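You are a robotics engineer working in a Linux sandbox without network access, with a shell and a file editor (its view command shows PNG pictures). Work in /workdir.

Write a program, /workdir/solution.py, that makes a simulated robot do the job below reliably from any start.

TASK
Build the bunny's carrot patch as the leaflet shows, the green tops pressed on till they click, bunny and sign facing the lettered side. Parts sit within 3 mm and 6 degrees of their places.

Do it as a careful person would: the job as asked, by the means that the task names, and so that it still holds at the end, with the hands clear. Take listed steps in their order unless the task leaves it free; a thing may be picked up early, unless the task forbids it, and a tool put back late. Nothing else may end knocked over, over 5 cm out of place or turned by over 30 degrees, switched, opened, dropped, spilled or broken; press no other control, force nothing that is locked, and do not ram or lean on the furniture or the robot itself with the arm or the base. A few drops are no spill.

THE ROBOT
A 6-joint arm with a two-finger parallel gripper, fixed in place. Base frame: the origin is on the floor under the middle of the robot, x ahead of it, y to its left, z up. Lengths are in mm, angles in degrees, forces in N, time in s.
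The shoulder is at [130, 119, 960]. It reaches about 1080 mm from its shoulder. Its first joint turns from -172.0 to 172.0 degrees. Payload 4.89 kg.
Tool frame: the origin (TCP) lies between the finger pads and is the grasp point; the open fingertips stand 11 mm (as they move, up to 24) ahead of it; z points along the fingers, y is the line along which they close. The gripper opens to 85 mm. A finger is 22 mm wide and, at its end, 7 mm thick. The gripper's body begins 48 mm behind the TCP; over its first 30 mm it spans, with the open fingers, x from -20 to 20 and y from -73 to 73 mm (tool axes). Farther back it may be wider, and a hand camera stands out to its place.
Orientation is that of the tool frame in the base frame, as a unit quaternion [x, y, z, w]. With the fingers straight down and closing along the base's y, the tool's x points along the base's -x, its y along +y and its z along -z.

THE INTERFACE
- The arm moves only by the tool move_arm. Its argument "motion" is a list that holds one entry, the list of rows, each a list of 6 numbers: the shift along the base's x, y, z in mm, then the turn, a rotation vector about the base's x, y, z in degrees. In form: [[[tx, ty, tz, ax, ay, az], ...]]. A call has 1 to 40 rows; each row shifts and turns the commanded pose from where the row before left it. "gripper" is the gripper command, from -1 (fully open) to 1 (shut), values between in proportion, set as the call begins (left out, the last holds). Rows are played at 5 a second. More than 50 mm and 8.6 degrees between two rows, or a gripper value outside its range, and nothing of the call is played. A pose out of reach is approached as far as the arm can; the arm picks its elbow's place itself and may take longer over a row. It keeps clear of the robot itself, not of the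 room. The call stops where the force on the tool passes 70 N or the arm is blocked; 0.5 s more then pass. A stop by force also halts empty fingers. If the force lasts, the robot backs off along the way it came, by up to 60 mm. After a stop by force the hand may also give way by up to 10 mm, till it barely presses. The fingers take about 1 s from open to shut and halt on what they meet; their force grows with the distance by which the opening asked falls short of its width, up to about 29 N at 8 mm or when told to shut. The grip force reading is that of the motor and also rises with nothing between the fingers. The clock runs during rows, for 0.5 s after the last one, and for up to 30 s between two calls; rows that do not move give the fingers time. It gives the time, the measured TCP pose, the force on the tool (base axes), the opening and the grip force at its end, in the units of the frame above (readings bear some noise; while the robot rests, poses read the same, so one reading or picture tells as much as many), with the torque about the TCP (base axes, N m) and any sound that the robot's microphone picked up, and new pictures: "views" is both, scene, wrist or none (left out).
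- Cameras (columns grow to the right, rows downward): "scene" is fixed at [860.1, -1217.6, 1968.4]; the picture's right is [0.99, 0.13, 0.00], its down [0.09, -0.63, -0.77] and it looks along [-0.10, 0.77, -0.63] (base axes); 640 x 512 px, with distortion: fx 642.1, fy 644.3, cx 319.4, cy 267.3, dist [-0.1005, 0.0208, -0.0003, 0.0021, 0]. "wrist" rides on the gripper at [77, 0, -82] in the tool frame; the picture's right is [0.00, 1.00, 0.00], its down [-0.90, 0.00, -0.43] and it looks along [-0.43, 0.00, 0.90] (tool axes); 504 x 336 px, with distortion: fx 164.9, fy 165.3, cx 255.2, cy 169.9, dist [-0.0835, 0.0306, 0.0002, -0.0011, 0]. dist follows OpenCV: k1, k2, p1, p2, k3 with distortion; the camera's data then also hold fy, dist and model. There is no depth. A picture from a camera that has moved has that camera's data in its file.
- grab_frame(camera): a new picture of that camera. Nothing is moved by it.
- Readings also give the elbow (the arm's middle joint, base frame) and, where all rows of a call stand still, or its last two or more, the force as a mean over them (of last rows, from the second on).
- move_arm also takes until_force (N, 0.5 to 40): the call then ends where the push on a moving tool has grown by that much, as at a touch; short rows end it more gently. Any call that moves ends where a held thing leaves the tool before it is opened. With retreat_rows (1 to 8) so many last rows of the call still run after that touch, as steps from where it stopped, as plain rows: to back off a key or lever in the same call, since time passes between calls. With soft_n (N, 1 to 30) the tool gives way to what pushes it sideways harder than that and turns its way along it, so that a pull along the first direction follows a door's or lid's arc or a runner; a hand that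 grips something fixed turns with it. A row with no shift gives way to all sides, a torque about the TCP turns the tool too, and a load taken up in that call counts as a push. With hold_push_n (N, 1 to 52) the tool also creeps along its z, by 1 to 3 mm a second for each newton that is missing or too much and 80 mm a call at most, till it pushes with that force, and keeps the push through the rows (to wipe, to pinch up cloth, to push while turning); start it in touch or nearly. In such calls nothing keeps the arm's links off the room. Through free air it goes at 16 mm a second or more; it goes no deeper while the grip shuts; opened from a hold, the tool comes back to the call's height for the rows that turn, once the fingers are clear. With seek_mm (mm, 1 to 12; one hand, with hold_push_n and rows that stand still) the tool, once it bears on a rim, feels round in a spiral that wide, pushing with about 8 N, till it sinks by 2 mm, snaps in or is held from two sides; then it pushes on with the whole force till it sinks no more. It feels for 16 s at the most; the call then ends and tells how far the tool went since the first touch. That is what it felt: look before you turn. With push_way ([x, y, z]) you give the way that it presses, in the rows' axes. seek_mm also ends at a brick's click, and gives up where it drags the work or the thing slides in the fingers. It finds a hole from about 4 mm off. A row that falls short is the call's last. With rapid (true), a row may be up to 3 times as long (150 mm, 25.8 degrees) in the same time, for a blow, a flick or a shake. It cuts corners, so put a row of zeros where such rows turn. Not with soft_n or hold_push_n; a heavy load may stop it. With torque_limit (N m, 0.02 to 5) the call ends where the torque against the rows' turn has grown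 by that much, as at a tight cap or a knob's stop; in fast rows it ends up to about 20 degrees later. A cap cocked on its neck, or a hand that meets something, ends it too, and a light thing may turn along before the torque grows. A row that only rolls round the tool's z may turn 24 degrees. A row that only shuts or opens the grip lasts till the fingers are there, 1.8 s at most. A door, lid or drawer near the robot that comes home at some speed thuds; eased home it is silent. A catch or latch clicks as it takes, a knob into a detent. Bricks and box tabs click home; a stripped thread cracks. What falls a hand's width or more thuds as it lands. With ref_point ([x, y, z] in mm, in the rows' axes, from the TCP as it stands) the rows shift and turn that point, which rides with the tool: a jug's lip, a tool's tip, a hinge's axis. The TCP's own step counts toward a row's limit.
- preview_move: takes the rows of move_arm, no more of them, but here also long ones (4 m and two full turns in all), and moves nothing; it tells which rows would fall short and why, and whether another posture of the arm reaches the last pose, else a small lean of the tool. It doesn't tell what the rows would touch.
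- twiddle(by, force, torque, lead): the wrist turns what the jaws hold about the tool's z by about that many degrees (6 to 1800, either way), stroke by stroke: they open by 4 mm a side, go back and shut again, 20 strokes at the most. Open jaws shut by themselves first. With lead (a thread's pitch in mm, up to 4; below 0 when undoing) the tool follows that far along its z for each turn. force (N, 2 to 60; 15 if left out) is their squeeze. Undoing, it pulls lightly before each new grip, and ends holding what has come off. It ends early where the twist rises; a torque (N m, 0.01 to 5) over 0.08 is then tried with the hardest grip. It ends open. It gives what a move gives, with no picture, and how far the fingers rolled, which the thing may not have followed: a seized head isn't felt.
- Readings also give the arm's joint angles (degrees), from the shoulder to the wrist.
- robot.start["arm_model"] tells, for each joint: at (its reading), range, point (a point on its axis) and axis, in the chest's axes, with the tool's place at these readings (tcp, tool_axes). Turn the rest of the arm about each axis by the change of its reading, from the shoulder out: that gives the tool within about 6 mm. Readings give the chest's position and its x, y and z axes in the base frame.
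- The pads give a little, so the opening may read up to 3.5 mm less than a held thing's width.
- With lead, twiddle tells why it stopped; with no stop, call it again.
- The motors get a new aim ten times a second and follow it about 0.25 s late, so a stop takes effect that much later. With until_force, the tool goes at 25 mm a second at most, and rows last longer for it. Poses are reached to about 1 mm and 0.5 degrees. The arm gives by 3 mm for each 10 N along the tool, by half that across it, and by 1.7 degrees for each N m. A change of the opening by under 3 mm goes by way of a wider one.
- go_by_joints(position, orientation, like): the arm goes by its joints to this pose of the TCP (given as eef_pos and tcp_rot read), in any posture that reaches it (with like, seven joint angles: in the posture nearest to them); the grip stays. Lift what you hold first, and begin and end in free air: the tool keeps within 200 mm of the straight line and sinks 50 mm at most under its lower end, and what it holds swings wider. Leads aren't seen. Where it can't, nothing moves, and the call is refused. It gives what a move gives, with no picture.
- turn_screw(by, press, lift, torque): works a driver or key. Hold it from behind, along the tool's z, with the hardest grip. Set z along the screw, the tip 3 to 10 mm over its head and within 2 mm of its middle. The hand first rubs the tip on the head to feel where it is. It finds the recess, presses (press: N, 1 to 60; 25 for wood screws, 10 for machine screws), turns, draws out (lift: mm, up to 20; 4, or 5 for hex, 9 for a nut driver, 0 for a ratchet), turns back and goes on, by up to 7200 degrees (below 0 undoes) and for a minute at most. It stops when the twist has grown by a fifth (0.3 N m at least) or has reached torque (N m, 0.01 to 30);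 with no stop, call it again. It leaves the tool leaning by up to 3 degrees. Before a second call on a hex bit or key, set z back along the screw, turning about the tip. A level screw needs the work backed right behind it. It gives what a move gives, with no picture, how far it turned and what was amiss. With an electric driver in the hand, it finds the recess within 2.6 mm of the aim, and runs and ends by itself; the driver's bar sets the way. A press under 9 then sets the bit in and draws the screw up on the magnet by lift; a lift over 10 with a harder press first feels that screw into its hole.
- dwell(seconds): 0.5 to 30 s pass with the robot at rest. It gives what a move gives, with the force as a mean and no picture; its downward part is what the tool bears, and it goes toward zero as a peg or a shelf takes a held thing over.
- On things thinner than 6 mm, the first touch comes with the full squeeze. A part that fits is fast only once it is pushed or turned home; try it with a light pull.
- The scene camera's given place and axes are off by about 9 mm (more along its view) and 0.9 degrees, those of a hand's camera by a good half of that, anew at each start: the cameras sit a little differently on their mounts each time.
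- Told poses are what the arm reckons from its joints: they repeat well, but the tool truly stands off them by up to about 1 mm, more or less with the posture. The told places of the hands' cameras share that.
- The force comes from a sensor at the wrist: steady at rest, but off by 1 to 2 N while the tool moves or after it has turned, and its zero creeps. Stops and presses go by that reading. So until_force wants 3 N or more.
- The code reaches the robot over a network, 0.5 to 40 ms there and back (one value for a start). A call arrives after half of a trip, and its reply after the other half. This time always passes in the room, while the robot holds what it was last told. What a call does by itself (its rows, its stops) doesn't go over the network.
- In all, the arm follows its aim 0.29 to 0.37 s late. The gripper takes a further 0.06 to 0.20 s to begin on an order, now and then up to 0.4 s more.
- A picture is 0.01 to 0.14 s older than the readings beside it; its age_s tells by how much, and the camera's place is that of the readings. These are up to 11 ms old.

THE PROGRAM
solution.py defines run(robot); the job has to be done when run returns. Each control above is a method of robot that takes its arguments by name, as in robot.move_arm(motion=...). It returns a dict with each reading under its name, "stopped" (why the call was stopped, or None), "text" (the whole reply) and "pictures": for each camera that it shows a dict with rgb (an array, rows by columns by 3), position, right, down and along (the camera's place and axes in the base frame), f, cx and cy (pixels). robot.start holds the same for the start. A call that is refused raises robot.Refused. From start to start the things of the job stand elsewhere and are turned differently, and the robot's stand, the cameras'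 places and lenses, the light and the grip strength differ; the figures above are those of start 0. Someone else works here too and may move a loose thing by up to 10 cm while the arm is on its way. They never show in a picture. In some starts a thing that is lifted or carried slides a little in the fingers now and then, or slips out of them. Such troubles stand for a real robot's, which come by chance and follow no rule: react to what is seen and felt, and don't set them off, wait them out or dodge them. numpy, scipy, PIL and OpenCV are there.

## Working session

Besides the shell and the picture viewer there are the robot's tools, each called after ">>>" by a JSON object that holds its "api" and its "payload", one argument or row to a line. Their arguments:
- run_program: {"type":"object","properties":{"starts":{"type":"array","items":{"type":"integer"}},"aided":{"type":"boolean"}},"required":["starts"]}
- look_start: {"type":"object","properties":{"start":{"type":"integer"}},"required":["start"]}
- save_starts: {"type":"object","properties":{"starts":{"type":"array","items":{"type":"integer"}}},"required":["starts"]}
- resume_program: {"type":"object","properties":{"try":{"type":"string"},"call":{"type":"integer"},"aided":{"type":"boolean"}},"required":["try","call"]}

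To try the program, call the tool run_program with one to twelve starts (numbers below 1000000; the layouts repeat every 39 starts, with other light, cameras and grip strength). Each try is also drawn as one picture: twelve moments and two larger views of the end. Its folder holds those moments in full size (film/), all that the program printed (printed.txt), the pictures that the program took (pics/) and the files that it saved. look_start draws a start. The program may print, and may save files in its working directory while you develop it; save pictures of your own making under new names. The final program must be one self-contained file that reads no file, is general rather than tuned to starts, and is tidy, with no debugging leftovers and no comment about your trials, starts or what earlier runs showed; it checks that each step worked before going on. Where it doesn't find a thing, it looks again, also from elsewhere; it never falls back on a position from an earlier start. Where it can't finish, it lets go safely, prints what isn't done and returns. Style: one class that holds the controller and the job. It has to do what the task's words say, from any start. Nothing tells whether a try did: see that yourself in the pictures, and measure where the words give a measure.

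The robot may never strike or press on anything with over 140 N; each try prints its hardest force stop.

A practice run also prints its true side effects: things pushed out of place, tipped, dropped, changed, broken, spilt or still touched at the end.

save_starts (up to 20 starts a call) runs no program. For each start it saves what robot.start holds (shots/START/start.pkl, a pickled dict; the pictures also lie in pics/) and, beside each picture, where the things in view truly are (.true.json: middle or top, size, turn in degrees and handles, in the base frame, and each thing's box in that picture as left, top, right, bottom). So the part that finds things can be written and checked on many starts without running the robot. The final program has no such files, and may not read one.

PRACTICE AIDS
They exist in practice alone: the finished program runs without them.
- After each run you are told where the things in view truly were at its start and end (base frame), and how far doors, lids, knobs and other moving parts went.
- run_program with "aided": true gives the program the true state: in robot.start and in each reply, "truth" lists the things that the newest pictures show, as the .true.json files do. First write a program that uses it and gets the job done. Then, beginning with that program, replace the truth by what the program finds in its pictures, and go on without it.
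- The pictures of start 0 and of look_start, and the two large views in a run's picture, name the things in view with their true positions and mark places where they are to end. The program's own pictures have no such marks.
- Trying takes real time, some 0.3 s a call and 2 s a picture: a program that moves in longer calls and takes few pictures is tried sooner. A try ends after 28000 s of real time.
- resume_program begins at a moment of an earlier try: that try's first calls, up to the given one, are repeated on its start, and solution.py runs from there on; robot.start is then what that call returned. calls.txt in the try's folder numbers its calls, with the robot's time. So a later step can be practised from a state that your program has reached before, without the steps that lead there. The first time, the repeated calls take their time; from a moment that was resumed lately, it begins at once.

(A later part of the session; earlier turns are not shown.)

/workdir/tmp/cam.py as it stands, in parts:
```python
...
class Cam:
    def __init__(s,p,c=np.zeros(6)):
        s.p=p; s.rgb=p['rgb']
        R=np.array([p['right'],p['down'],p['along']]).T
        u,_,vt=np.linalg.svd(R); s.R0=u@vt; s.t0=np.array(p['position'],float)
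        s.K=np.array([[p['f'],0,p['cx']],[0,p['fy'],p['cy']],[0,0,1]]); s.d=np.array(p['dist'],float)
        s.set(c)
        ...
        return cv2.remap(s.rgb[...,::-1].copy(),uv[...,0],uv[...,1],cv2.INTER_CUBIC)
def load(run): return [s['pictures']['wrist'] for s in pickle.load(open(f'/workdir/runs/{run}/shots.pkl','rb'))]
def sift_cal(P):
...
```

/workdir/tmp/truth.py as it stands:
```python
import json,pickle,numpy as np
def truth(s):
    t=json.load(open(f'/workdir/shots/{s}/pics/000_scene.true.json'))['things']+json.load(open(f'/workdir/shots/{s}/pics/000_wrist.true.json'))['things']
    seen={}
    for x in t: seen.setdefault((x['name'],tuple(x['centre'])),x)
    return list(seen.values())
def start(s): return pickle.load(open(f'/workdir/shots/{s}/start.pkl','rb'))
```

View /workdir/tmp/a.png

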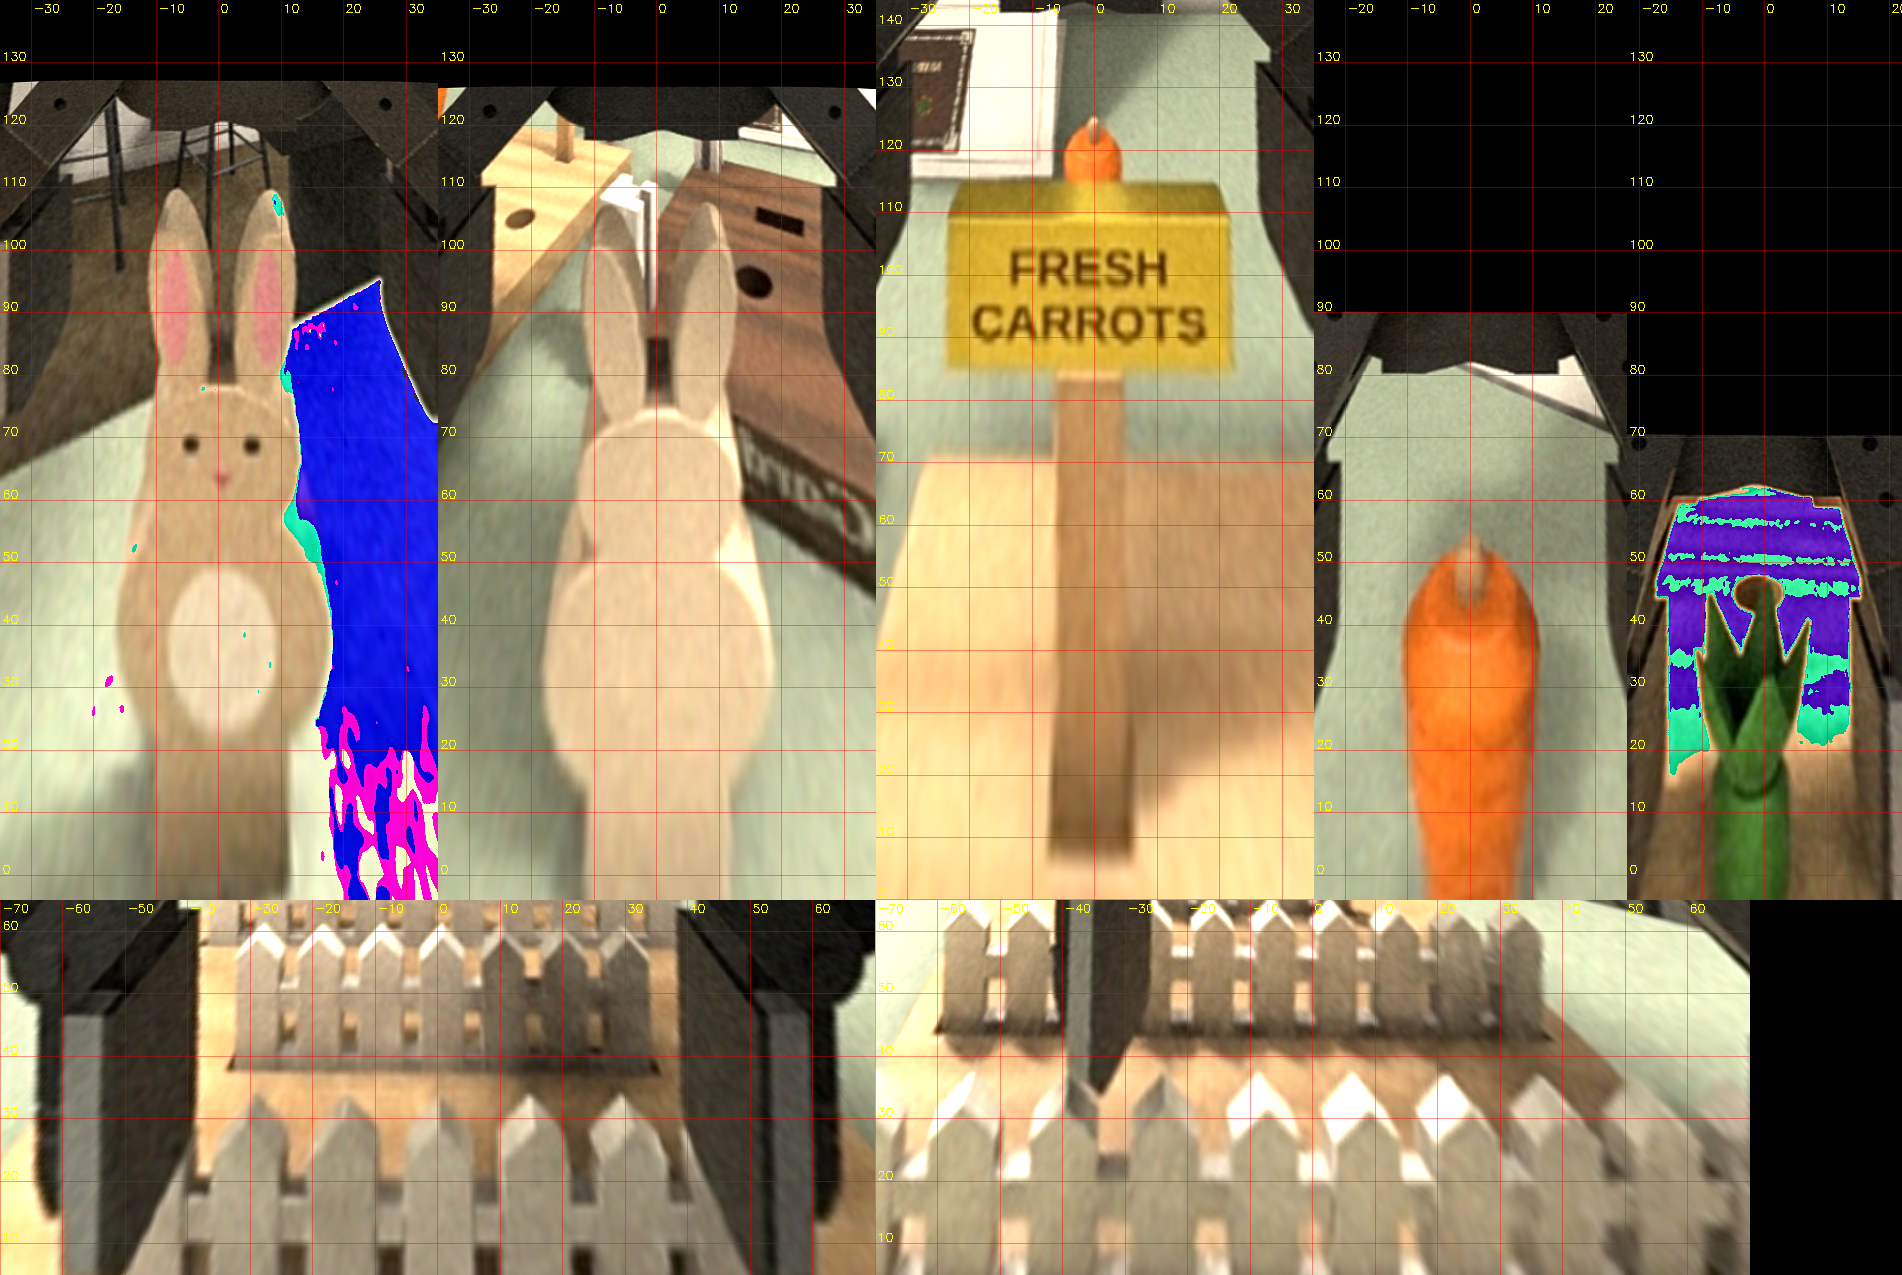

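```bash
cd /workdir; mkdir -p src; cat > src/00_head.py <<'E'
"""Builds the bunny's carrot patch in the order of the leaflet.

Lengths are in mm and angles in degrees. Each part has its origin in the middle of its foot, z up,
x along its width and its front towards -y. Poses are 4 x 4 matrices.
"""
from types import SimpleNamespace as Record

import cv2
import numpy as np
from scipy.spatial import ConvexHull
from scipy.spatial.transform import Rotation

TABLE = 740.0
BED_TOP, POST_TOP, RACK_TOP, TRAY_TOP = 32.0, 86.0, 20.0, 24.0
CARROT_HOLES = ((-50.0, -24.0), (0.0, -24.0), (50.0, -24.0))
SIGN_HOLE, BUNNY_HOLE = (-42.0, 26.0), (42.0, 26.0)
LIGHT, DARK, PLAIN = (1, 1, 1), (-1, -1, -1), (0, 0, 0)


class CarrotPatch:
    """The controller and the job."""

E
cat > src/10_geom.py <<'E'
    # ------------------------------------------------------------------ poses and solids

    @staticmethod
    def pose(x=0.0, y=0.0, z=0.0, yaw=0.0):
        c, s = np.cos(np.radians(yaw)), np.sin(np.radians(yaw))
        return np.array([[c, -s, 0, x], [s, c, 0, y], [0, 0, 1, z], [0, 0, 0, 1.0]])

    @staticmethod
    def twist(shift=(0, 0, 0), turn=(0, 0, 0)):
        T = np.eye(4)
        T[:3, :3] = Rotation.from_rotvec(np.array(turn, float), degrees=True).as_matrix()
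        T[:3, 3] = shift
        return T

    @staticmethod
    def untwist(T):
        return np.r_[T[:3, 3], Rotation.from_matrix(T[:3, :3]).as_rotvec(degrees=True)]

    @staticmethod
    def apply(T, points):
        return np.asarray(points, float) @ T[:3, :3].T + T[:3, 3]

    @staticmethod
    def yaw_of(T):
        return float(np.degrees(np.arctan2(T[1, 0], T[0, 0])))

    @staticmethod
    def tilt_of(T):
        return float(np.degrees(np.arccos(min(1.0, abs(T[2, 2]))))) if T[2, 2] > 0 else 90.0

    @staticmethod
    def wrap(angle):
        return (angle + 180.0) % 360.0 - 180.0

    @staticmethod
    def box(x0, x1, y0, y1, z0, z1):
        return np.array([[x, y, z] for x in (x0, x1) for y in (y0, y1) for z in (z0, z1)], float)

    @staticmethod
    def slab(outline, thickness):
        return np.array([[x, y, z] for x, z in outline for y in (-thickness / 2, thickness / 2)], float)

    @staticmethod
    def oval(x, z, rx, rz, lean=0.0, count=24):
        a, b = np.linspace(0, 2 * np.pi, count, endpoint=False), np.radians(lean)
        u, v = rx * np.cos(a), rz * np.sin(a)
        return np.c_[x + u * np.cos(b) + v * np.sin(b), z - u * np.sin(b) + v * np.cos(b)]

    @staticmethod
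    def lathe(profile, count=32):
        turns = np.linspace(0, 2 * np.pi, count, endpoint=False)
        return np.array([[r * np.cos(a), r * np.sin(a), z] for r, z in profile for a in turns])

    @staticmethod
    def solid(points):
        """A convex body: its corners, bounding planes and bounding sphere."""
        hull = ConvexHull(points)
        corners = hull.points[hull.vertices]
        middle = (corners.min(0) + corners.max(0)) / 2
        return Record(hull=hull, corners=corners, planes=np.unique(hull.equations.round(6), axis=0),
                      middle=middle, radius=np.linalg.norm(corners - middle, axis=1).max())

    def shape(self, bodies, marks=(), step=2.5, tint=PLAIN):
        """A union of convex bodies, with points along its edges and along flat marks on it.

        An edge row holds point, tangent, the normals of its two faces, and the colour direction in
        which the inner side differs from the outer one. A mark is (closed outline, normal, tint).
        """
        solids = [self.solid(points) for points in bodies]
        rows = []

        def along(a, b, first, second, colour, is_mark):
            length = np.linalg.norm(b - a)
            count = max(1, int(round(length / step)))
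            for part in (np.arange(count) + 0.5) / count:
                rows.append(np.r_[a + part * (b - a), (b - a) / length, first, second, colour,
                                  length / count / step, is_mark])

        for body in solids:
            hull = body.hull
            for face, corners in enumerate(hull.simplices):
                for k, other in enumerate(hull.neighbors[face]):
                    first, second = hull.equations[face, :3], hull.equations[other, :3]
                    if other > face and first @ second < 0.99999:
                        along(*hull.points[np.delete(corners, k)], first, second, tint, 0)
        edges = np.array(rows)
        first, second = edges[:, 6:9], edges[:, 9:12]
        buried = np.zeros(len(edges), bool)
        for a, b in ((first, second), (second, first)):
            probe = edges[:, :3] + 0.2 * a - 0.05 * b
            for body in solids:
                buried |= (probe @ body.planes[:, :3].T + body.planes[:, 3]).max(1) < 0
        rows = list(edges[~buried])
        for outline, normal, colour in marks:
            outline, normal = np.array(outline, float), np.array(normal, float)
            for a, b in zip(outline, np.roll(outline, -1, 0)):
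                out = np.cross(b - a, normal)
                out *= np.sign(out @ (a - outline.mean(0))) / np.linalg.norm(out)
                along(a, b, normal, out, colour, 1)
        corners = np.vstack([body.corners for body in solids])
        return Record(solids=solids, edges=np.array(rows), low=corners.min(0), high=corners.max(0))

    def hidden(self, eye, points, solids):
        """Which of the points are screened from the eye by these solids (all in one frame)."""
        rays = points - eye
        lengths = np.linalg.norm(rays, axis=1)
        rays = rays / lengths[:, None]
        result = np.zeros(len(points), bool)
        for body in solids:
            to = body.middle - eye
            near = np.flatnonzero(~result & (to @ to - np.clip(rays @ to, 0, None) ** 2 < body.radius ** 2))
            if len(near):
                rate = rays[near] @ body.planes[:, :3].T
                gap = -(body.planes[:, :3] @ eye + body.planes[:, 3] + 0.03)
                reach = gap / np.where(np.abs(rate) < 1e-9, 1e-9, rate)
                enter = np.where(rate < -1e-9, reach, 0.0).max(1)
                leave = np.minimum(np.where(rate > -1e-9, reach, 1e9).min(1), lengths[near] - 0.05)
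                result[near] = enter < leave
        return result

E
cat > src/30_fit.py <<'E'
    # ------------------------------------------------------------------ pictures

    def make_view(self, reply, camera='wrist'):
        """A picture with its lens, the pose of the tool or camera, and its colour gradients."""
        data = reply['pictures'][camera]
        told = np.eye(4)
        u, _, v = np.linalg.svd(np.array([data['right'], data['down'], data['along']], float).T)
        told[:3, :3], told[:3, 3] = u @ v, data['position']
        rgb = np.asarray(data['rgb'], np.float32)[..., :3]
        view = Record(rgb=rgb, told=told, on_hand=camera == 'wrist', width=reply['width'], held=None,
                      focal=np.array([data['f'], data.get('fy', data['f'])]),
                      centre=np.array([data['cx'], data['cy']]), dist=np.array(data.get('dist', np.zeros(5)), float))
        view.tool = told @ np.linalg.inv(self.told_mount) if view.on_hand else None
        view.smooth = cv2.GaussianBlur(rgb, (0, 0), 0.6)
        view.log = np.log(cv2.GaussianBlur(rgb, (0, 0), 0.8) + 12)
        return view

    def eye(self, view):
        return view.tool @ self.mount if view.on_hand else view.told

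    def project(self, view, points):
        """Pixels of points in the base frame; what the lens can't see lands far outside."""
        eye = self.eye(view)
        q = (points - eye[:3, 3]) @ eye[:3, :3]
        depth = np.maximum(q[..., 2], 1e-3)
        x, y = np.clip(q[..., 0] / depth, -4, 4), np.clip(q[..., 1] / depth, -4, 4)
        k1, k2, p1, p2, k3 = view.dist
        r = x * x + y * y
        gain = 1 + r * (k1 + r * (k2 + r * k3))
        uv = np.stack([x * gain + 2 * p1 * x * y + p2 * (r + 2 * x * x),
                       y * gain + p1 * (r + 2 * y * y) + 2 * p2 * x * y], -1) * view.focal + view.centre
        limit = 1.5 * np.sum((np.array(view.rgb.shape[1::-1]) / 2 / view.focal) ** 2)
        uv[(q[..., 2] < 5) | (r > limit)] = -1000.0
        return uv

    @staticmethod
    def sample(image, uv, method=cv2.INTER_LINEAR):
        flat = np.asarray(uv, np.float32).reshape(-1, 2)
        count = len(flat)
        grid = np.zeros((count // 1024 + 1, 1024, 2), np.float32)
        grid.reshape(-1, 2)[:count] = flat
        values = cv2.remap(image, grid, None, method, borderMode=cv2.BORDER_REPLICATE)
        return values.reshape((-1,) + image.shape[2:])[:count].reshape(np.shape(uv)[:-1] + image.shape[2:])

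    @staticmethod
    def inside(view, uv, margin=3):
        rows, columns = view.rgb.shape[:2]
        return (uv[..., 0] > margin) & (uv[..., 0] < columns - 1 - margin) & \
            (uv[..., 1] > margin) & (uv[..., 1] < rows - 1 - margin)

    def pose_in(self, view, thing):
        return view.tool @ thing.in_hand if thing.in_hand is not None else thing.pose

    def in_sight(self, view, points, skip=None):
        """Which points lie in the picture, screened neither by the hand nor by a known thing."""
        seen = self.inside(view, self.project(view, points))
        eye = self.eye(view)[:3, 3]
        screens = [(self.pose_in(view, thing), self.shapes[thing.kind].solids) for thing in self.things
                   if thing is not skip and (view.on_hand or thing.in_hand is None)]
        if view.on_hand:
            screens.append((view.tool, self.finger_solids(view.width)))
        for pose, solids in screens:
            if seen.any():
                back = np.linalg.inv(pose)
                seen[seen] = ~self.hidden(self.apply(back, eye), self.apply(back, points[seen]), solids)
        return seen

    def visible_edges(self, view, thing):
        """The thing's edge rows that show in the picture, with the outward side in columns 9 to 11."""
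        shape, pose = self.shapes[thing.kind], self.pose_in(view, thing)
        eye = self.apply(np.linalg.inv(pose), self.eye(view)[:3, 3])
        edges = shape.edges
        sight = eye - edges[:, :3]
        sight /= np.linalg.norm(sight, axis=1)[:, None]
        first, second = np.sum(edges[:, 6:9] * sight, 1), np.sum(edges[:, 9:12] * sight, 1)
        mark = edges[:, 16] > 0
        outline = ~mark & (first * second < 0)
        sharp = np.sum(edges[:, 6:9] * edges[:, 9:12], 1) < 0.6
        crease = ~mark & sharp & (np.minimum(first, second) > 0.15)
        end_on = np.abs(np.sum(edges[:, 3:6] * sight, 1)) > 0.97
        keep = (outline | crease | (mark & (first > 0.2))) & ~end_on
        edges, crease, mark = edges[keep], crease[keep], mark[keep]
        edges[~mark, 9:12] += edges[~mark, 6:9]
        edges[crease, 12:15] = 0
        edges[crease, 15] *= 0.5
        edges = edges[~self.hidden(eye, edges[:, :3], shape.solids)]
        return edges[self.in_sight(view, self.apply(pose, edges[:, :3]), thing)]

    def edge_geometry(self, view, thing, edges):
        """For edge rows: points, pixels, outward normals, pixel motion per mm, and weights."""
        pose = self.pose_in(view, thing)
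        points = self.apply(pose, edges[:, :3])
        uv = self.project(view, points)
        rate = np.stack([self.project(view, points + 0.1 * axis) - uv for axis in np.eye(3)], -1) / 0.1
        tangent = np.einsum('nij,nj->ni', rate, edges[:, 3:6] @ pose[:3, :3].T)
        size = np.linalg.norm(tangent, axis=1) + 1e-9
        normal = np.c_[tangent[:, 1], -tangent[:, 0]] / size[:, None]
        outward = np.einsum('nij,nj->ni', rate, edges[:, 9:12] @ pose[:3, :3].T)
        normal *= np.where(np.sum(normal * outward, 1) < 0, -1, 1)[:, None]
        return points, uv, normal, rate, edges[:, 15] * np.minimum(size, 1.5)

    @staticmethod
    def edge_strength(step, tint):
        """From 0 to 1: how much a step of log colour, inner less outer, looks like this edge."""
        size = np.linalg.norm(step, axis=-1)
        agree = np.sum(step * tint, -1) >= 0
        return size ** 2 / (size ** 2 + 0.12 ** 2) * np.where(agree, 1.0, 0.1)

    def find_edges(self, view, uv, normal, tint, reach):
        """Along each normal: the offset in pixels of the likeliest edge, and its strength."""
        offsets = np.arange(-np.ceil(reach) - 1.5, np.ceil(reach) + 1.6, 0.5)
        line = uv[:, None] + offsets[None, :, None] * normal[:, None]
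        side = 0.7 * np.c_[-normal[:, 1], normal[:, 0]][:, None]
        profile = (self.sample(view.smooth, line + side, cv2.INTER_CUBIC) +
                   self.sample(view.smooth, line - side, cv2.INTER_CUBIC)).clip(0) / 2
        step = profile[:, :-2] - profile[:, 2:]
        size = np.linalg.norm(step, axis=2)
        strength = self.edge_strength(2 * step / (profile[:, 1:-1] + 12), tint[:, None])[:, 1:-1]
        before, here, after = size[:, :-2], size[:, 1:-1], size[:, 2:]
        peak = (here >= before) & (here > after)
        where = offsets[2:-2] + 0.25 * (before - after) / np.minimum(before - 2 * here + after, -1e-6) * peak
        merit = peak * strength * (here / (here.max(1, keepdims=True) + 1e-6)) ** 0.5
        best = np.argmax(merit * np.exp(-0.5 * (where / (0.6 * reach)) ** 2), 1)
        index = np.arange(len(uv))
        return where[index, best], (peak * strength)[index, best]

    @staticmethod
    def twist_rate(points, frame):
        """How points move per mm and degree of a shift and turn in a frame's own axes."""
        axes = frame[:3, :3].T
        turn = np.radians(np.cross(axes[None], (points - frame[:3, 3])[:, None]))
        return np.concatenate([np.broadcast_to(axes, turn.shape), turn], 1).transpose(0, 2, 1)

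    def nudge(self, thing, change, pivot):
        """Moves the thing's estimate by a shift and turn about a frame that rides on it."""
        motion = pivot @ self.twist(change[:3], change[3:]) @ np.linalg.inv(pivot)
        if thing.in_hand is not None:
            thing.in_hand = thing.in_hand @ motion
        else:
            thing.pose = thing.pose @ motion

    def align(self, views, thing, spread, pivot=np.eye(4), tries=1500):
        """Coarse search round the estimate for the pose whose edges meet those of the pictures."""
        spread = np.array(spread, float)
        for scale in (1.0, 0.35):
            changes = self.random.uniform(-1, 1, (tries, 6)) * spread * scale
            changes[0] = 0
            score = np.zeros(tries)
            for view in views:
                edges = self.visible_edges(view, thing)
                if not len(edges):
                    continue
                share = max(1, len(edges) * len(views) // 500)
                edges = edges[::share]
                points, uv, normal, rate, weight = self.edge_geometry(view, thing, edges)
                motion = rate @ self.twist_rate(points, self.pose_in(view, thing) @ pivot)
                moved = uv + np.einsum('nij,hj->hni', motion, changes)
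                span = 1.0 + scale
                step = self.sample(view.log, moved - span * normal) - self.sample(view.log, moved + span * normal)
                score += share * self.edge_strength(step / span, edges[:, 12:15]) @ weight
            score *= 1 - 0.02 * np.sum((changes / np.maximum(spread, 1e-6)) ** 2, 1)
            self.nudge(thing, changes[np.argmax(score)], pivot)

    def refine(self, views, thing, spread, pivot=np.eye(4), mount_spread=None, reaches=(3, 2, 1.5, 1.2, 1.2)):
        """Least squares on edges for a thing's pose and, if asked, the hand camera's mount.

        The spreads are the expected errors of the estimates. Gives the share of the edges that were
        met, the amount of edge in sight and the remaining uncertainty of the pose.
        """
        jitter = [0.3, 0.3, 0.3, 0.03, 0.03, 0.03] if len(views) > 1 and thing.in_hand is None else np.zeros(6)
        prior = np.r_[spread, np.zeros(6) if mount_spread is None else mount_spread, np.tile(jitter, len(views))]
        prior = 1 / np.maximum(prior, 1e-4) ** 2
        total, sighted = np.zeros(len(prior)), []
        met, amount, normal_matrix = 0.0, 0.0, np.diag(prior)
        for count, reach in enumerate(reaches):
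            if count in (0, 2):
                sighted = [self.visible_edges(view, thing) for view in views]
            rows, misses, weights, amount = [], [], [], 0.0
            for k, (view, edges) in enumerate(zip(views, sighted)):
                if not len(edges):
                    continue
                points, uv, normal, rate, weight = self.edge_geometry(view, thing, edges)
                across = np.einsum('ni,nij->nj', normal, rate)[:, None]
                row = np.zeros((len(uv), len(prior)))
                row[:, :6] = (across @ self.twist_rate(points, self.pose_in(view, thing) @ pivot))[:, 0]
                camera = -(across @ self.twist_rate(points, self.eye(view)))[:, 0]
                row[:, 6:12] = camera * view.on_hand
                own = slice(12 + 6 * k, 18 + 6 * k)
                row[:, own] = camera
                uv = uv + (camera @ total[own])[:, None] * normal
                miss, strength = self.find_edges(view, uv, normal, edges[:, 12:15], reach)
                rows.append(row)
                misses.append(miss)
                weights.append(weight * strength)
                amount += weight.sum()
            if not rows:
                return Record(support=0.0, amount=0.0, error=np.array(spread, float))
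            rows, misses, weights = np.vstack(rows), np.concatenate(misses), np.concatenate(weights)
            change = np.zeros(len(prior))
            for _ in range(6):
                trust = weights / (1 + ((misses - rows @ change) / (0.3 * reach)) ** 2) ** 2 / 0.6 ** 2
                normal_matrix = rows.T @ (rows * trust[:, None]) + np.diag(prior)
                change = np.linalg.solve(normal_matrix, rows.T @ (trust * misses) - prior * total)
            met = np.minimum(weights * 1.5, 1e9)[np.abs(misses - rows @ change) < 0.7].sum() / 1.5
            total += change
            self.nudge(thing, change[:6] * (np.array(spread) > 0), pivot)
            if mount_spread is not None:
                self.mount = self.mount @ self.twist(change[6:9], change[9:12])
        return Record(support=met / amount, amount=amount, error=np.sqrt(np.diag(np.linalg.inv(normal_matrix)))[:6])

E
cat > src/20_shapes.py <<'E'
    # ------------------------------------------------------------------ the kit and the hand

    def build_shapes(self):
        def ring(x, y, z, radius):
            return [(u, v, z) for u, v in self.oval(x, y, radius, radius, count=20)], (0, 0, 1), DARK

        def frame(x, y, z, length, width):
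            corners = ((-1, -1), (1, -1), (1, 1), (-1, 1))
            return [(x + a * length / 2, y + b * width / 2, z) for a, b in corners], (0, 0, 1), DARK

        bodies = [self.box(-113, 113, -79, 79, 0, BED_TOP)]
        for a in (-1, 1):
            for b in (-1, 1):
                for x0, x1, y0, y1 in ((96.2, 110, 62.2, 76), (90, 96.2, 69.8, 76), (103.8, 110, 56, 62.2),
                                       (90, 96.2, 56, 62.2)):
                    bodies.append(self.box(a * x0, a * x1, b * y0, b * y1, BED_TOP, POST_TOP))
        marks = [ring(x, y, BED_TOP, 9) for x, y in CARROT_HOLES]
        marks += [frame(*SIGN_HOLE, BED_TOP, 15, 9.5), frame(*BUNNY_HOLE, BED_TOP, 29.5, 15)]
        shapes = {'bed': self.shape(bodies, marks)}
        return shapes

    @staticmethod
    def finger_tip(width):
        """How far the fingertips stand ahead of the TCP at this opening."""
        return 24 - 57 + np.sqrt(57 ** 2 - (width / 2 - 5.5) ** 2)

    def finger_solids(self, width):
        """The fingers, their links and the palm as the hand camera sees them, in the tool frame."""
        width = round(width)
        if width not in self.finger_cache:
            y, tip = width / 2, self.finger_tip(width)
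            parts = ((12, ((y - 0.3, tip + 1), (y + 9, tip + 1), (y + 16, tip - 40), (y - 0.3, tip - 40))),
                     (20.5, ((y - 0.3, tip - 39), (y + 14, tip - 39), (22, -85), (5, -85))),
                     (15, ((y + 8, tip - 30), (y + 31, tip - 42), (75, -85), (60, -100), (20, -85))))
            bodies = [self.box(-21, 21, -20, 20, -80, -47), self.lathe(((38, -140), (38, -76)), 12)]
            for side in (-1, 1):
                for half, outline in parts:
                    bodies.append([(x, side * u, z) for u, z in outline for x in (-half, half)])
            self.finger_cache[width] = [self.solid(np.array(body, float)) for body in bodies]
        return self.finger_cache[width]

E
cat > src/05_init.py <<'E'
    def __init__(self, robot):
        self.robot = robot
        self.reply = robot.start
        self.random = np.random.default_rng(0)
        self.finger_cache = {}
        self.shapes = self.build_shapes()
        self.things = []
        tool, eye = np.eye(4), np.eye(4)
        data = robot.start['pictures']['wrist']
        tool[:3, :3] = Rotation.from_matrix(np.array(robot.start['arm_model']['tool_axes']).T).as_matrix()
        tool[:3, 3] = robot.start['eef_pos']
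        eye[:3, :3] = Rotation.from_matrix(np.array([data['right'], data['down'], data['along']]).T).as_matrix()
        eye[:3, 3] = data['position']
        self.told_mount = np.linalg.inv(tool) @ eye
        self.mount = self.told_mount.copy()

E
cat > tmp/dev.py <<'E'
import sys,glob,pickle,types,numpy as np,cv2
sys.path.insert(0,'/workdir/tmp')
from truth import *
np.set_printoptions(precision=2,suppress=True,linewidth=170)
src=''.join(open(f).read() for f in sorted(glob.glob('/workdir/src/*.py')))
open('/workdir/tmp/built.py','w').write(src)
import built as M
from built import *
def make(s): return CarrotPatch(types.SimpleNamespace(start=start(s)))
def thing(kind,pose,in_hand=None): return Record(kind=kind,pose=pose,in_hand=in_hand)
def shots(run): return pickle.load(open(f'/workdir/runs/{run}/shots.pkl','rb'))
def overlay(j,view,things,k=3,gain=1.3,hand=False,crop=None):
    im=cv2.resize(np.clip(view.rgb[...,::-1]*gain,0,255).astype(np.uint8),None,fx=k,fy=k,interpolation=cv2.INTER_CUBIC)
    allp=[]
    if hand:
        for b in j.finger_solids(view.width):
            h=b.hull
            for f,c in enumerate(h.simplices):
                for q,o in enumerate(h.neighbors[f]):
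                    if h.equations[f,:3]@h.equations[o,:3]<0.999:
                        a,c2=h.points[np.delete(c,q)]
                        for u in j.project(view,j.apply(view.tool,np.linspace(a,c2,30))):
                            cv2.circle(im,(int((u[0]+.5)*k),int((u[1]+.5)*k)),0,(255,200,0),-1)
    for t in things:
        e=j.visible_edges(view,t)
        if not len(e): continue
        _,uv,n,_,_=j.edge_geometry(view,t,e); m,s=j.find_edges(view,uv,n,e[:,12:15],1.2); allp.append(uv)
        for u,a,b in zip(uv,m,s):
            cv2.circle(im,(int((u[0]+.5)*k),int((u[1]+.5)*k)),1 if k>2 else 0,(0,255,0) if abs(a)<.7 and b>.3 else (0,0,255),-1)
    if crop:
        c=(np.vstack(allp).min(0)+np.vstack(allp).max(0))/2*k if allp else np.array(im.shape[1::-1])/2
        x0=int(np.clip(c[0]-crop[0]/2,0,im.shape[1]-crop[0])); y0=int(np.clip(c[1]-crop[1]/2,0,im.shape[0]-crop[1]))
        im=im[y0:y0+crop[1],x0:x0+crop[0]]
    return cv2.rotate(im,cv2.ROTATE_180) if view.on_hand else im
def tile(ims,n,path='/workdir/tmp/a.png'):
    ims=list(ims)
    while len(ims)%n: ims.append(ims[0]*0)
    cv2.imwrite(path,np.vstack([np.hstack(ims[i:i+n]) for i in range(0,len(ims),n)]))
E
cat > tmp/t5.py <<'E'
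from dev import *
import time
out=[]
for s,run,idx,c in ((18,'006_start18',range(5),(505,-306,-87)),(5,'005_start5',range(15),(487,-377,-2)),(2,'004_start2',range(13,17),(495,-385,-76))):
    j=make(s); S=shots(run); print('told',j.untwist(j.told_mount))
    V=[j.make_view(S[i]) for i in idx]
    bed=thing('bed',j.pose(c[0],c[1],740,c[2])); j.things=[bed]
    t=time.time()
    r=j.refine(V,bed,[2,2,.01,.01,.01,1],mount_spread=[8,8,8,.6,.6,.6],reaches=(12,10,8,6,4,3,2))
    r=j.refine(V,bed,[2,2,.01,.01,.01,1],mount_spread=[8,8,8,.6,.6,.6])
    print(time.time()-t,r,j.untwist(bed.pose),j.untwist(np.linalg.inv(j.told_mount)@j.mount))
    np.save(f'tmp/mount{s}.npy',j.mount)
    for v in V:
        b=thing('bed',bed.pose.copy()); j.things=[b]; r=j.refine([v],b,[2,2,2,.01,.01,1]); print('   ',j.untwist(np.linalg.inv(bed.pose)@b.pose),round(r.support,2),int(r.amount))
    j.things=[bed]
    out.append(overlay(j,V[1],[bed],2,hand=True))
    if s==18: out.append(overlay(j,j.make_view(S[38]),[],2,gain=2.5,hand=True))
tile(out,2)
E
python3 tmp/t5.py
```

```text
told [ 77.81   0.87 -80.99 -19.98 -19.98  88.39]
0.4343233108520508 namespace(support=np.float64(0.7914072226966167), amount=np.float64(2976.995858498778), error=array([0.15, 0.15, 0.01, 0.01, 0.01, 0.32])) [ 503.54 -305.08  740.      0.     -0.    -86.7 ] [-1.13  2.43 -0.6   0.35  0.12 -0.01]
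    [ 0.01  0.33  0.43  0.    0.   -0.02] 0.8 625
    [-0.13  0.17 -0.16  0.    0.    0.06] 0.82 550
    [-0.    0.07  0.47  0.   -0.    0.02] 0.8 626
    [ 0.05 -0.15 -0.    0.    0.   -0.03] 0.82 546
    [-0.02 -0.42 -0.34 -0.   -0.   -0.03] 0.79 623
told [ 77.99  -0.6  -81.21 -20.02 -19.95  88.35]
1.1396362781524658 namespace(support=np.float64(0.5775690515981254), amount=np.float64(8877.71892363334), error=array([0.08, 0.08, 0.01, 0.01, 0.01, 0.07])) [ 485.85 -376.85  740.     -0.     -0.     -2.63] [-0.23  4.46  6.21 -0.06 -0.44 -0.25]
    [ 0.31 -0.81 -0.    0.   -0.    0.04] 0.72 691
    [ 0.03 -0.9  -0.12  0.    0.    0.03] 0.81 918
    [ 0.31 -0.97  0.4   0.   -0.    0.02] 0.72 649
    [-0.79 -0.26  0.21  0.   -0.    0.02] 0.79 513
    [-0.79 -0.31  0.05  0.   -0.   -0.02] 0.84 478
    [-0.62 -0.29  0.22  0.   -0.    0.04] 0.66 735
    [-0.03  0.3  -0.15 -0.   -0.    0.02] 0.72 687
    [ 0.24  0.41 -0.23 -0.   -0.    0.02] 0.81 917
    [-0.11  0.46  0.11 -0.   -0.    0.01] 0.74 643
    [ 0.93 -0.07  0.01  0.    0.   -0.03] 0.81 515
    [ 0.66 -0.22  0.05  0.    0.   -0.01] 0.84 484
    [ 0.59 -0.21  0.11  0.    0.   -0.06] 0.71 742
    [ 0.78 -0.76 -0.02  0.    0.   -0.23] 0.7 303
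    [ 0.05  0.89 -0.61  0.   -0.    0.02] 0.67 219
    [-0.25 -1.59 -0.17 -0.    0.    0.01] 0.84 359
told [ 76.88  -1.59 -81.02 -20.04 -19.95  88.33]
0.2924661636352539 namespace(support=np.float64(0.7807060276444963), amount=np.float64(2340.238532085299), error=array([0.19, 0.19, 0.01, 0.01, 0.01, 0.51])) [ 494.9  -386.45  740.     -0.      0.    -75.66] [ 3.11 -0.93 -5.32  0.15  0.32  0.27]
    [ 0.02  0.13  0.1  -0.   -0.   -0.  ] 0.81 490
    [-0.05 -0.18 -0.18 -0.   -0.   -0.01] 0.76 638
    [-0.    0.02  0.13 -0.    0.    0.03] 0.84 541
    [ 0.15  0.03 -0.23 -0.   -0.   -0.06] 0.74 656
```

View /workdir/tmp/a.png

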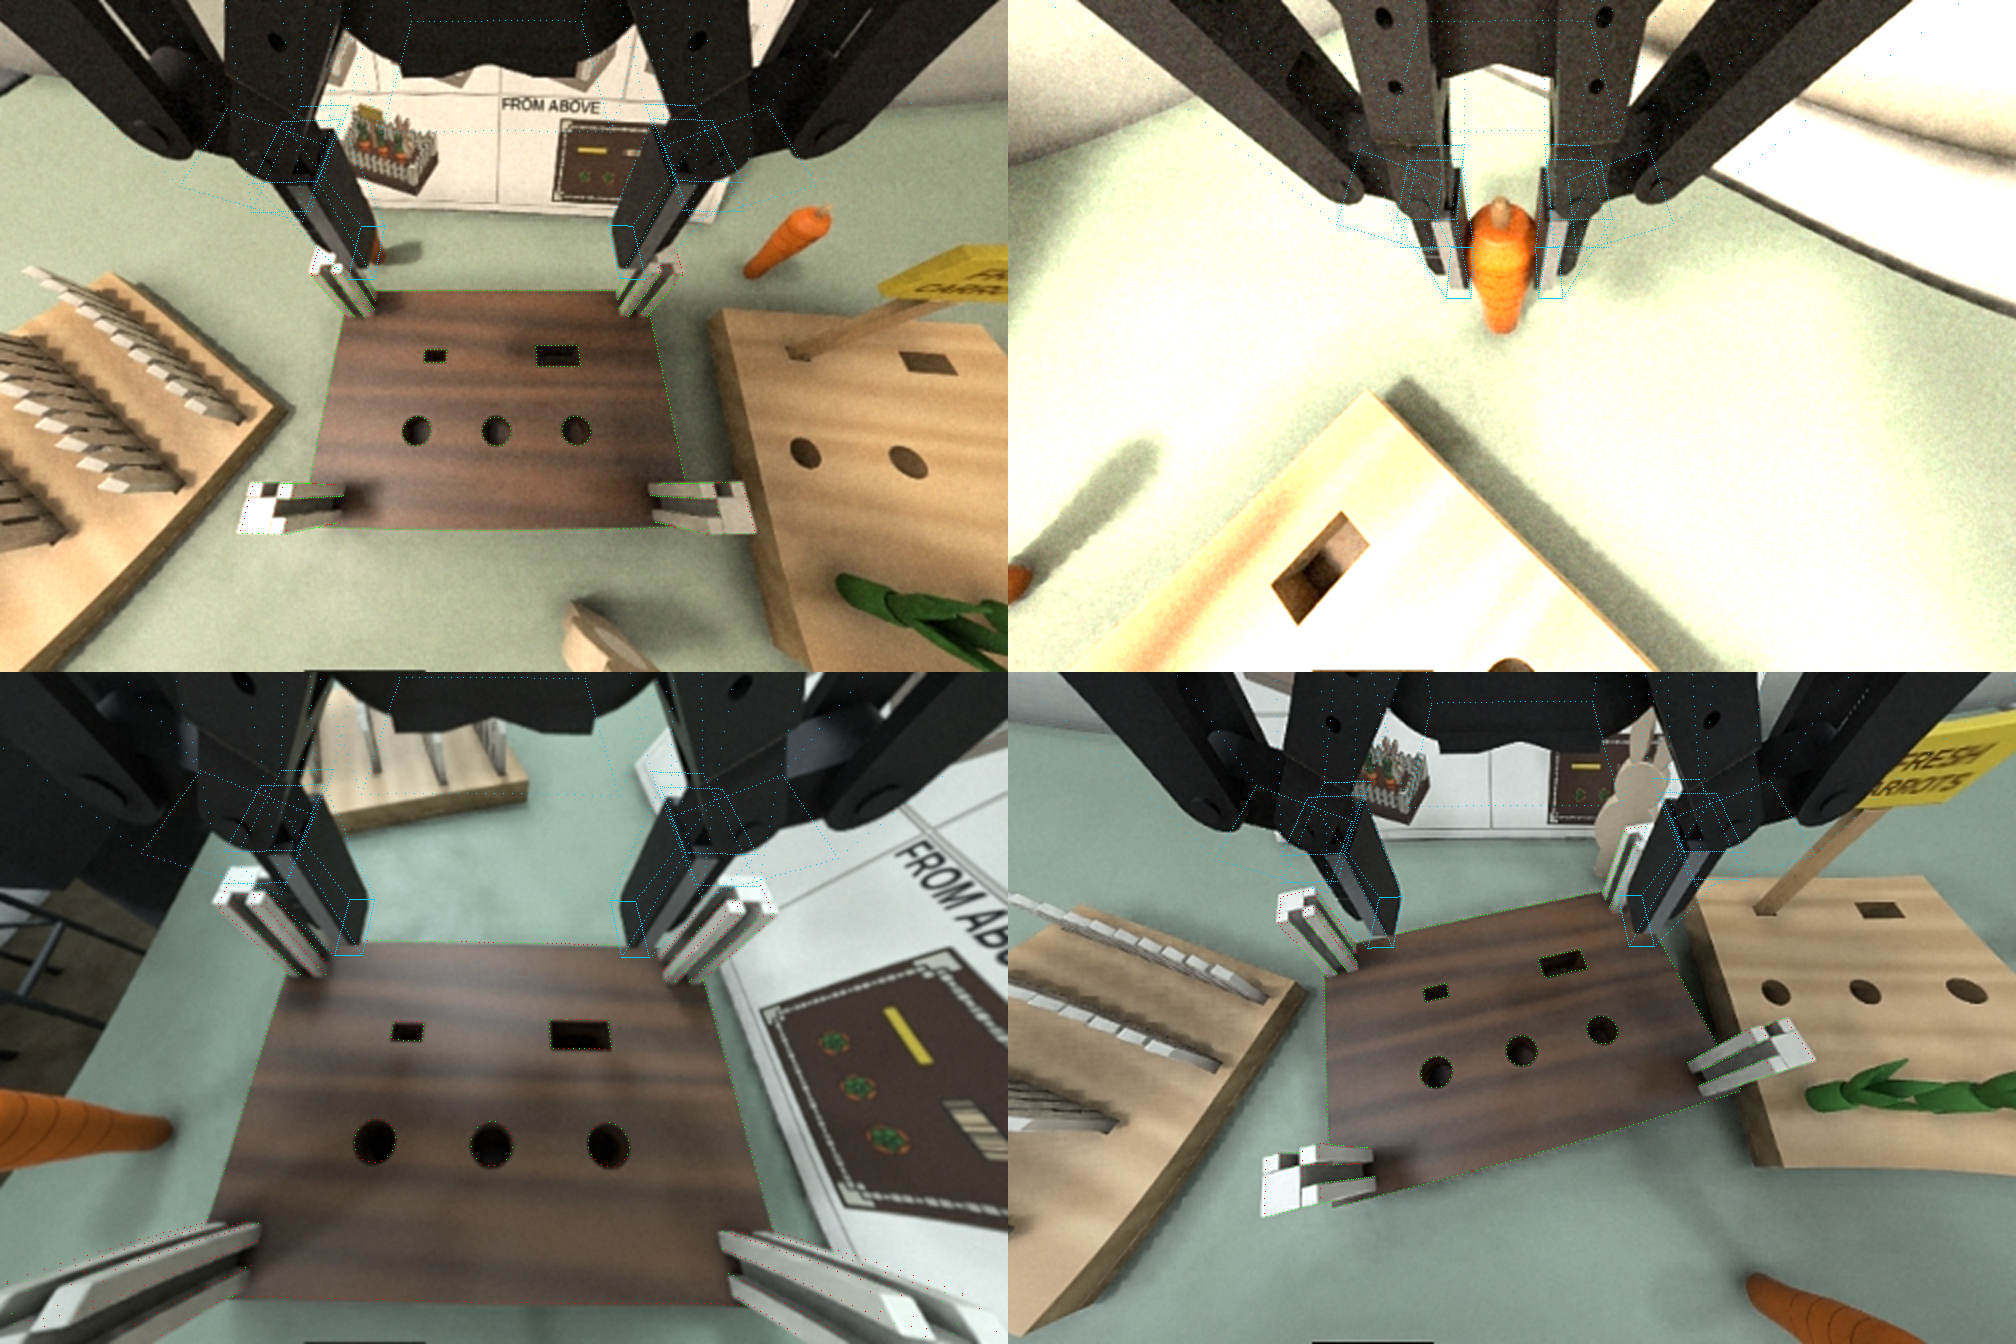

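```bash
cd /workdir; cat > tmp/t6.py <<'E'
from dev import *
sets=[]
for s,run,idx,c in ((18,'006_start18',range(5),(503.5,-305.1,-86.7)),(5,'005_start5',range(12),(485.9,-376.9,-2.63)),(2,'004_start2',range(13,17),(494.9,-386.4,-75.66))):
    j=make(s); S=shots(run); j.mount=np.load(f'tmp/mount{s}.npy')
    sets.append((j,[j.make_view(S[i]) for i in idx],c))
# linear geometry solve: per-view 6dof + shared params
names='top L W pin_x pin_y pout_x pout_y sl_x0 sl_x1 sl_y0 sl_y1 hx hy hr sx sy sl sw bx by bl bw'.split()
g0=dict(top=32,L=113,W=79,pin_x=90,pin_y=56,pout_x=110,pout_y=76,sl_x0=96.2,sl_x1=103.8,sl_y0=62.2,sl_y1=69.8,hx=50,hy=-24,hr=9,sx=-42,sy=26,sl=15,sw=9.5,bx=42,by=26,bl=29.5,bw=15)
def pts(P,g):
    # warp nominal points to the geometry g
    P=P.copy(); Q=P.copy(); ax,ay=abs(P[:,0]),abs(P[:,1]); sx,sy=np.sign(P[:,0]),np.sign(P[:,1])
    for k,col,a,sg in (('L',0,ax,sx),('pin_x',0,ax,sx),('pout_x',0,ax,sx),('sl_x0',0,ax,sx),('sl_x1',0,ax,sx),('W',1,ay,sy),('pin_y',1,ay,sy),('pout_y',1,ay,sy),('sl_y0',1,ay,sy),('sl_y1',1,ay,sy)):
        m=abs(a-g0[k])<1e-4; Q[m,col]=sg[m]*g[k]
    Q[abs(P[:,2]-32)<1e-4,2]=g['top']
    inner=(ax<70)&(ay<45)
    for i in (-1,0,1):
        m=inner&(np.hypot(P[:,0]-50*i,P[:,1]+24)<10); Q[m,:2]=(P[m,:2]-[50*i,-24])*g['hr']/9+[g['hx']*i,g['hy']]
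    for p in 'sb':
        m=inner&(P[:,1]>10)&((P[:,0]<0)==(p=='s')); Q[m,:2]=(P[m,:2]-[g0[p+'x'],g0[p+'y']])*[g[p+'l']/g0[p+'l'],g[p+'w']/g0[p+'w']]+[g[p+'x'],g[p+'y']]
    return Q
for gamma in (1.0,2.2):
  g=dict(g0); items=[]
  for si,(j,V,c) in enumerate(sets):
    for v in V:
        v.smooth=cv2.GaussianBlur(((v.rgb/128)**gamma*128).astype(np.float32),(0,0),0.6)
        b=thing('bed',j.pose(c[0],c[1],740,c[2])); j.things=[b]; j.refine([v],b,[2,2,2,.5,.5,1]); items.append((si,j,v,b,j.visible_edges(v,b)))
  for it in range(6):
    n=len(names)+3; H=np.zeros((n+6*len(items),)*2); B=np.zeros(len(H)); rr=[]
    for k,(si,j,v,b,e0) in enumerate(items):
        e=e0.copy(); e[:,:3]=pts(e0[:,:3],g)
        P,uv,nr,rate,w=j.edge_geometry(v,b,e); m,s=j.find_edges(v,uv,nr,e[:,12:15],1.5); w=w*s
        ac=np.einsum('ni,nij->nj',nr,rate); J=np.zeros((len(P),len(H)))
        for q,name in enumerate(names):
            J[:,q]=np.sum(ac*((pts(e0[:,:3],{**g,name:g[name]+1})-e[:,:3])@b.pose[:3,:3].T),1)
        st=(j.sample(v.log,uv-nr)-j.sample(v.log,uv+nr)).mean(1); J[:,len(names)+si]=np.tanh(st*2)
        J[:,n+6*k:n+6*k+6]=(ac[:,None]@j.twist_rate(P,b.pose))[:,0]
        r=m-(J[:,len(names):n]@bias if it else 0); w=w/(1+(r/.4)**2)**2; rr.append(r[s>.5])
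        H+=J.T@(J*w[:,None]); B+=J.T@(w*m)
    H+=np.eye(len(H))*1e-3; H[1,1]+=1e6
    x=np.linalg.solve(H,B); bias=x[len(names):n]
    for q,name in enumerate(names): g[name]+=x[q]
    for k,(si,j,v,b,e0) in enumerate(items): j.nudge(b,x[n+6*k:n+6*k+6],np.eye(4))
  print(gamma,{k:round(float(v),2) for k,v in g.items()},'bias',bias,np.median(abs(np.concatenate(rr))))
  for si,j,v,b,e in items: print(si,j.untwist(j.pose(0,0,0,-j.yaw_of(v.tool))@np.linalg.inv(j.pose(sets[si][2][0],sets[si][2][1],740,0))@b.pose@j.pose(0,0,0,j.yaw_of(v.tool)-sets[si][2][2]))) if gamma==1 else 0
E
python3 tmp/t6.py
```

```text
1.0 {'top': 29.96, 'L': 113.0, 'W': 78.99, 'pin_x': 90.17, 'pin_y': 56.09, 'pout_x': 109.73, 'pout_y': 75.77, 'sl_x0': 96.04, 'sl_x1': 103.8, 'sl_y0': 62.09, 'sl_y1': 69.8, 'hx': 50.03, 'hy': -23.99, 'hr': 9.29, 'sx': -41.92, 'sy': 26.06, 'sl': 15.42, 'sw': 9.51, 'bx': 42.0, 'by': 26.04, 'bl': 29.61, 'bw': 15.66} bias [0.15 0.31 0.09] 0.12603529454078338
0 [-0.21  0.25  2.17  0.09  0.13 -0.03]
0 [-0.27 -0.27  1.97 -0.    0.1   0.  ]
0 [-0.18 -0.22  2.1   0.04  0.12 -0.05]
0 [-0.16 -0.06  2.09  0.05  0.06 -0.04]
0 [ 0.61 -0.09  1.9   0.08  0.17 -0.04]
1 [0.66 0.16 2.23 0.01 0.17 0.02]
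1 [ 0.74 -0.06  2.14 -0.    0.18  0.01]
1 [ 0.91  0.18  2.56  0.02  0.15 -0.  ]
1 [0.77 0.18 2.41 0.02 0.03 0.  ]
1 [ 0.81  0.25  2.25 -0.06  0.12 -0.01]
1 [ 0.62  0.2   2.51 -0.05  0.2  -0.  ]
1 [ 0.32  0.05  2.16 -0.05  0.14  0.01]
1 [ 0.37 -0.19  2.03 -0.04  0.09  0.01]
1 [ 0.53  0.14  2.35 -0.09  0.16  0.02]
1 [ 0.78 -0.    2.29  0.05  0.   -0.01]
1 [ 0.53 -0.17  2.27  0.02  0.13 -0.02]
1 [ 0.54 -0.22  2.27  0.06  0.07 -0.04]
2 [-0.11  0.02  2.05  0.07  0.05 -0.02]
2 [ 0.18 -0.04  1.91 -0.02  0.08 -0.02]
2 [-0.05 -0.02  2.11  0.12  0.13 -0.06]
2 [-0.23 -0.01  1.88  0.01  0.06 -0.04]
2.2 {'top': 29.87, 'L': 113.0, 'W': 78.99, 'pin_x': 90.13, 'pin_y': 56.06, 'pout_x': 109.72, 'pout_y': 75.76, 'sl_x0': 96.02, 'sl_x1': 103.76, 'sl_y0': 62.06, 'sl_y1': 69.78, 'hx': 50.01, 'hy': -23.95, 'hr': 9.37, 'sx': -41.93, 'sy': 26.04, 'sl': 15.64, 'sw': 9.7, 'bx': 41.96, 'by': 26.07, 'bl': 29.74, 'bw': 15.84} bias [-0.05 -0.04 -0.06] 0.1210563353174356
```

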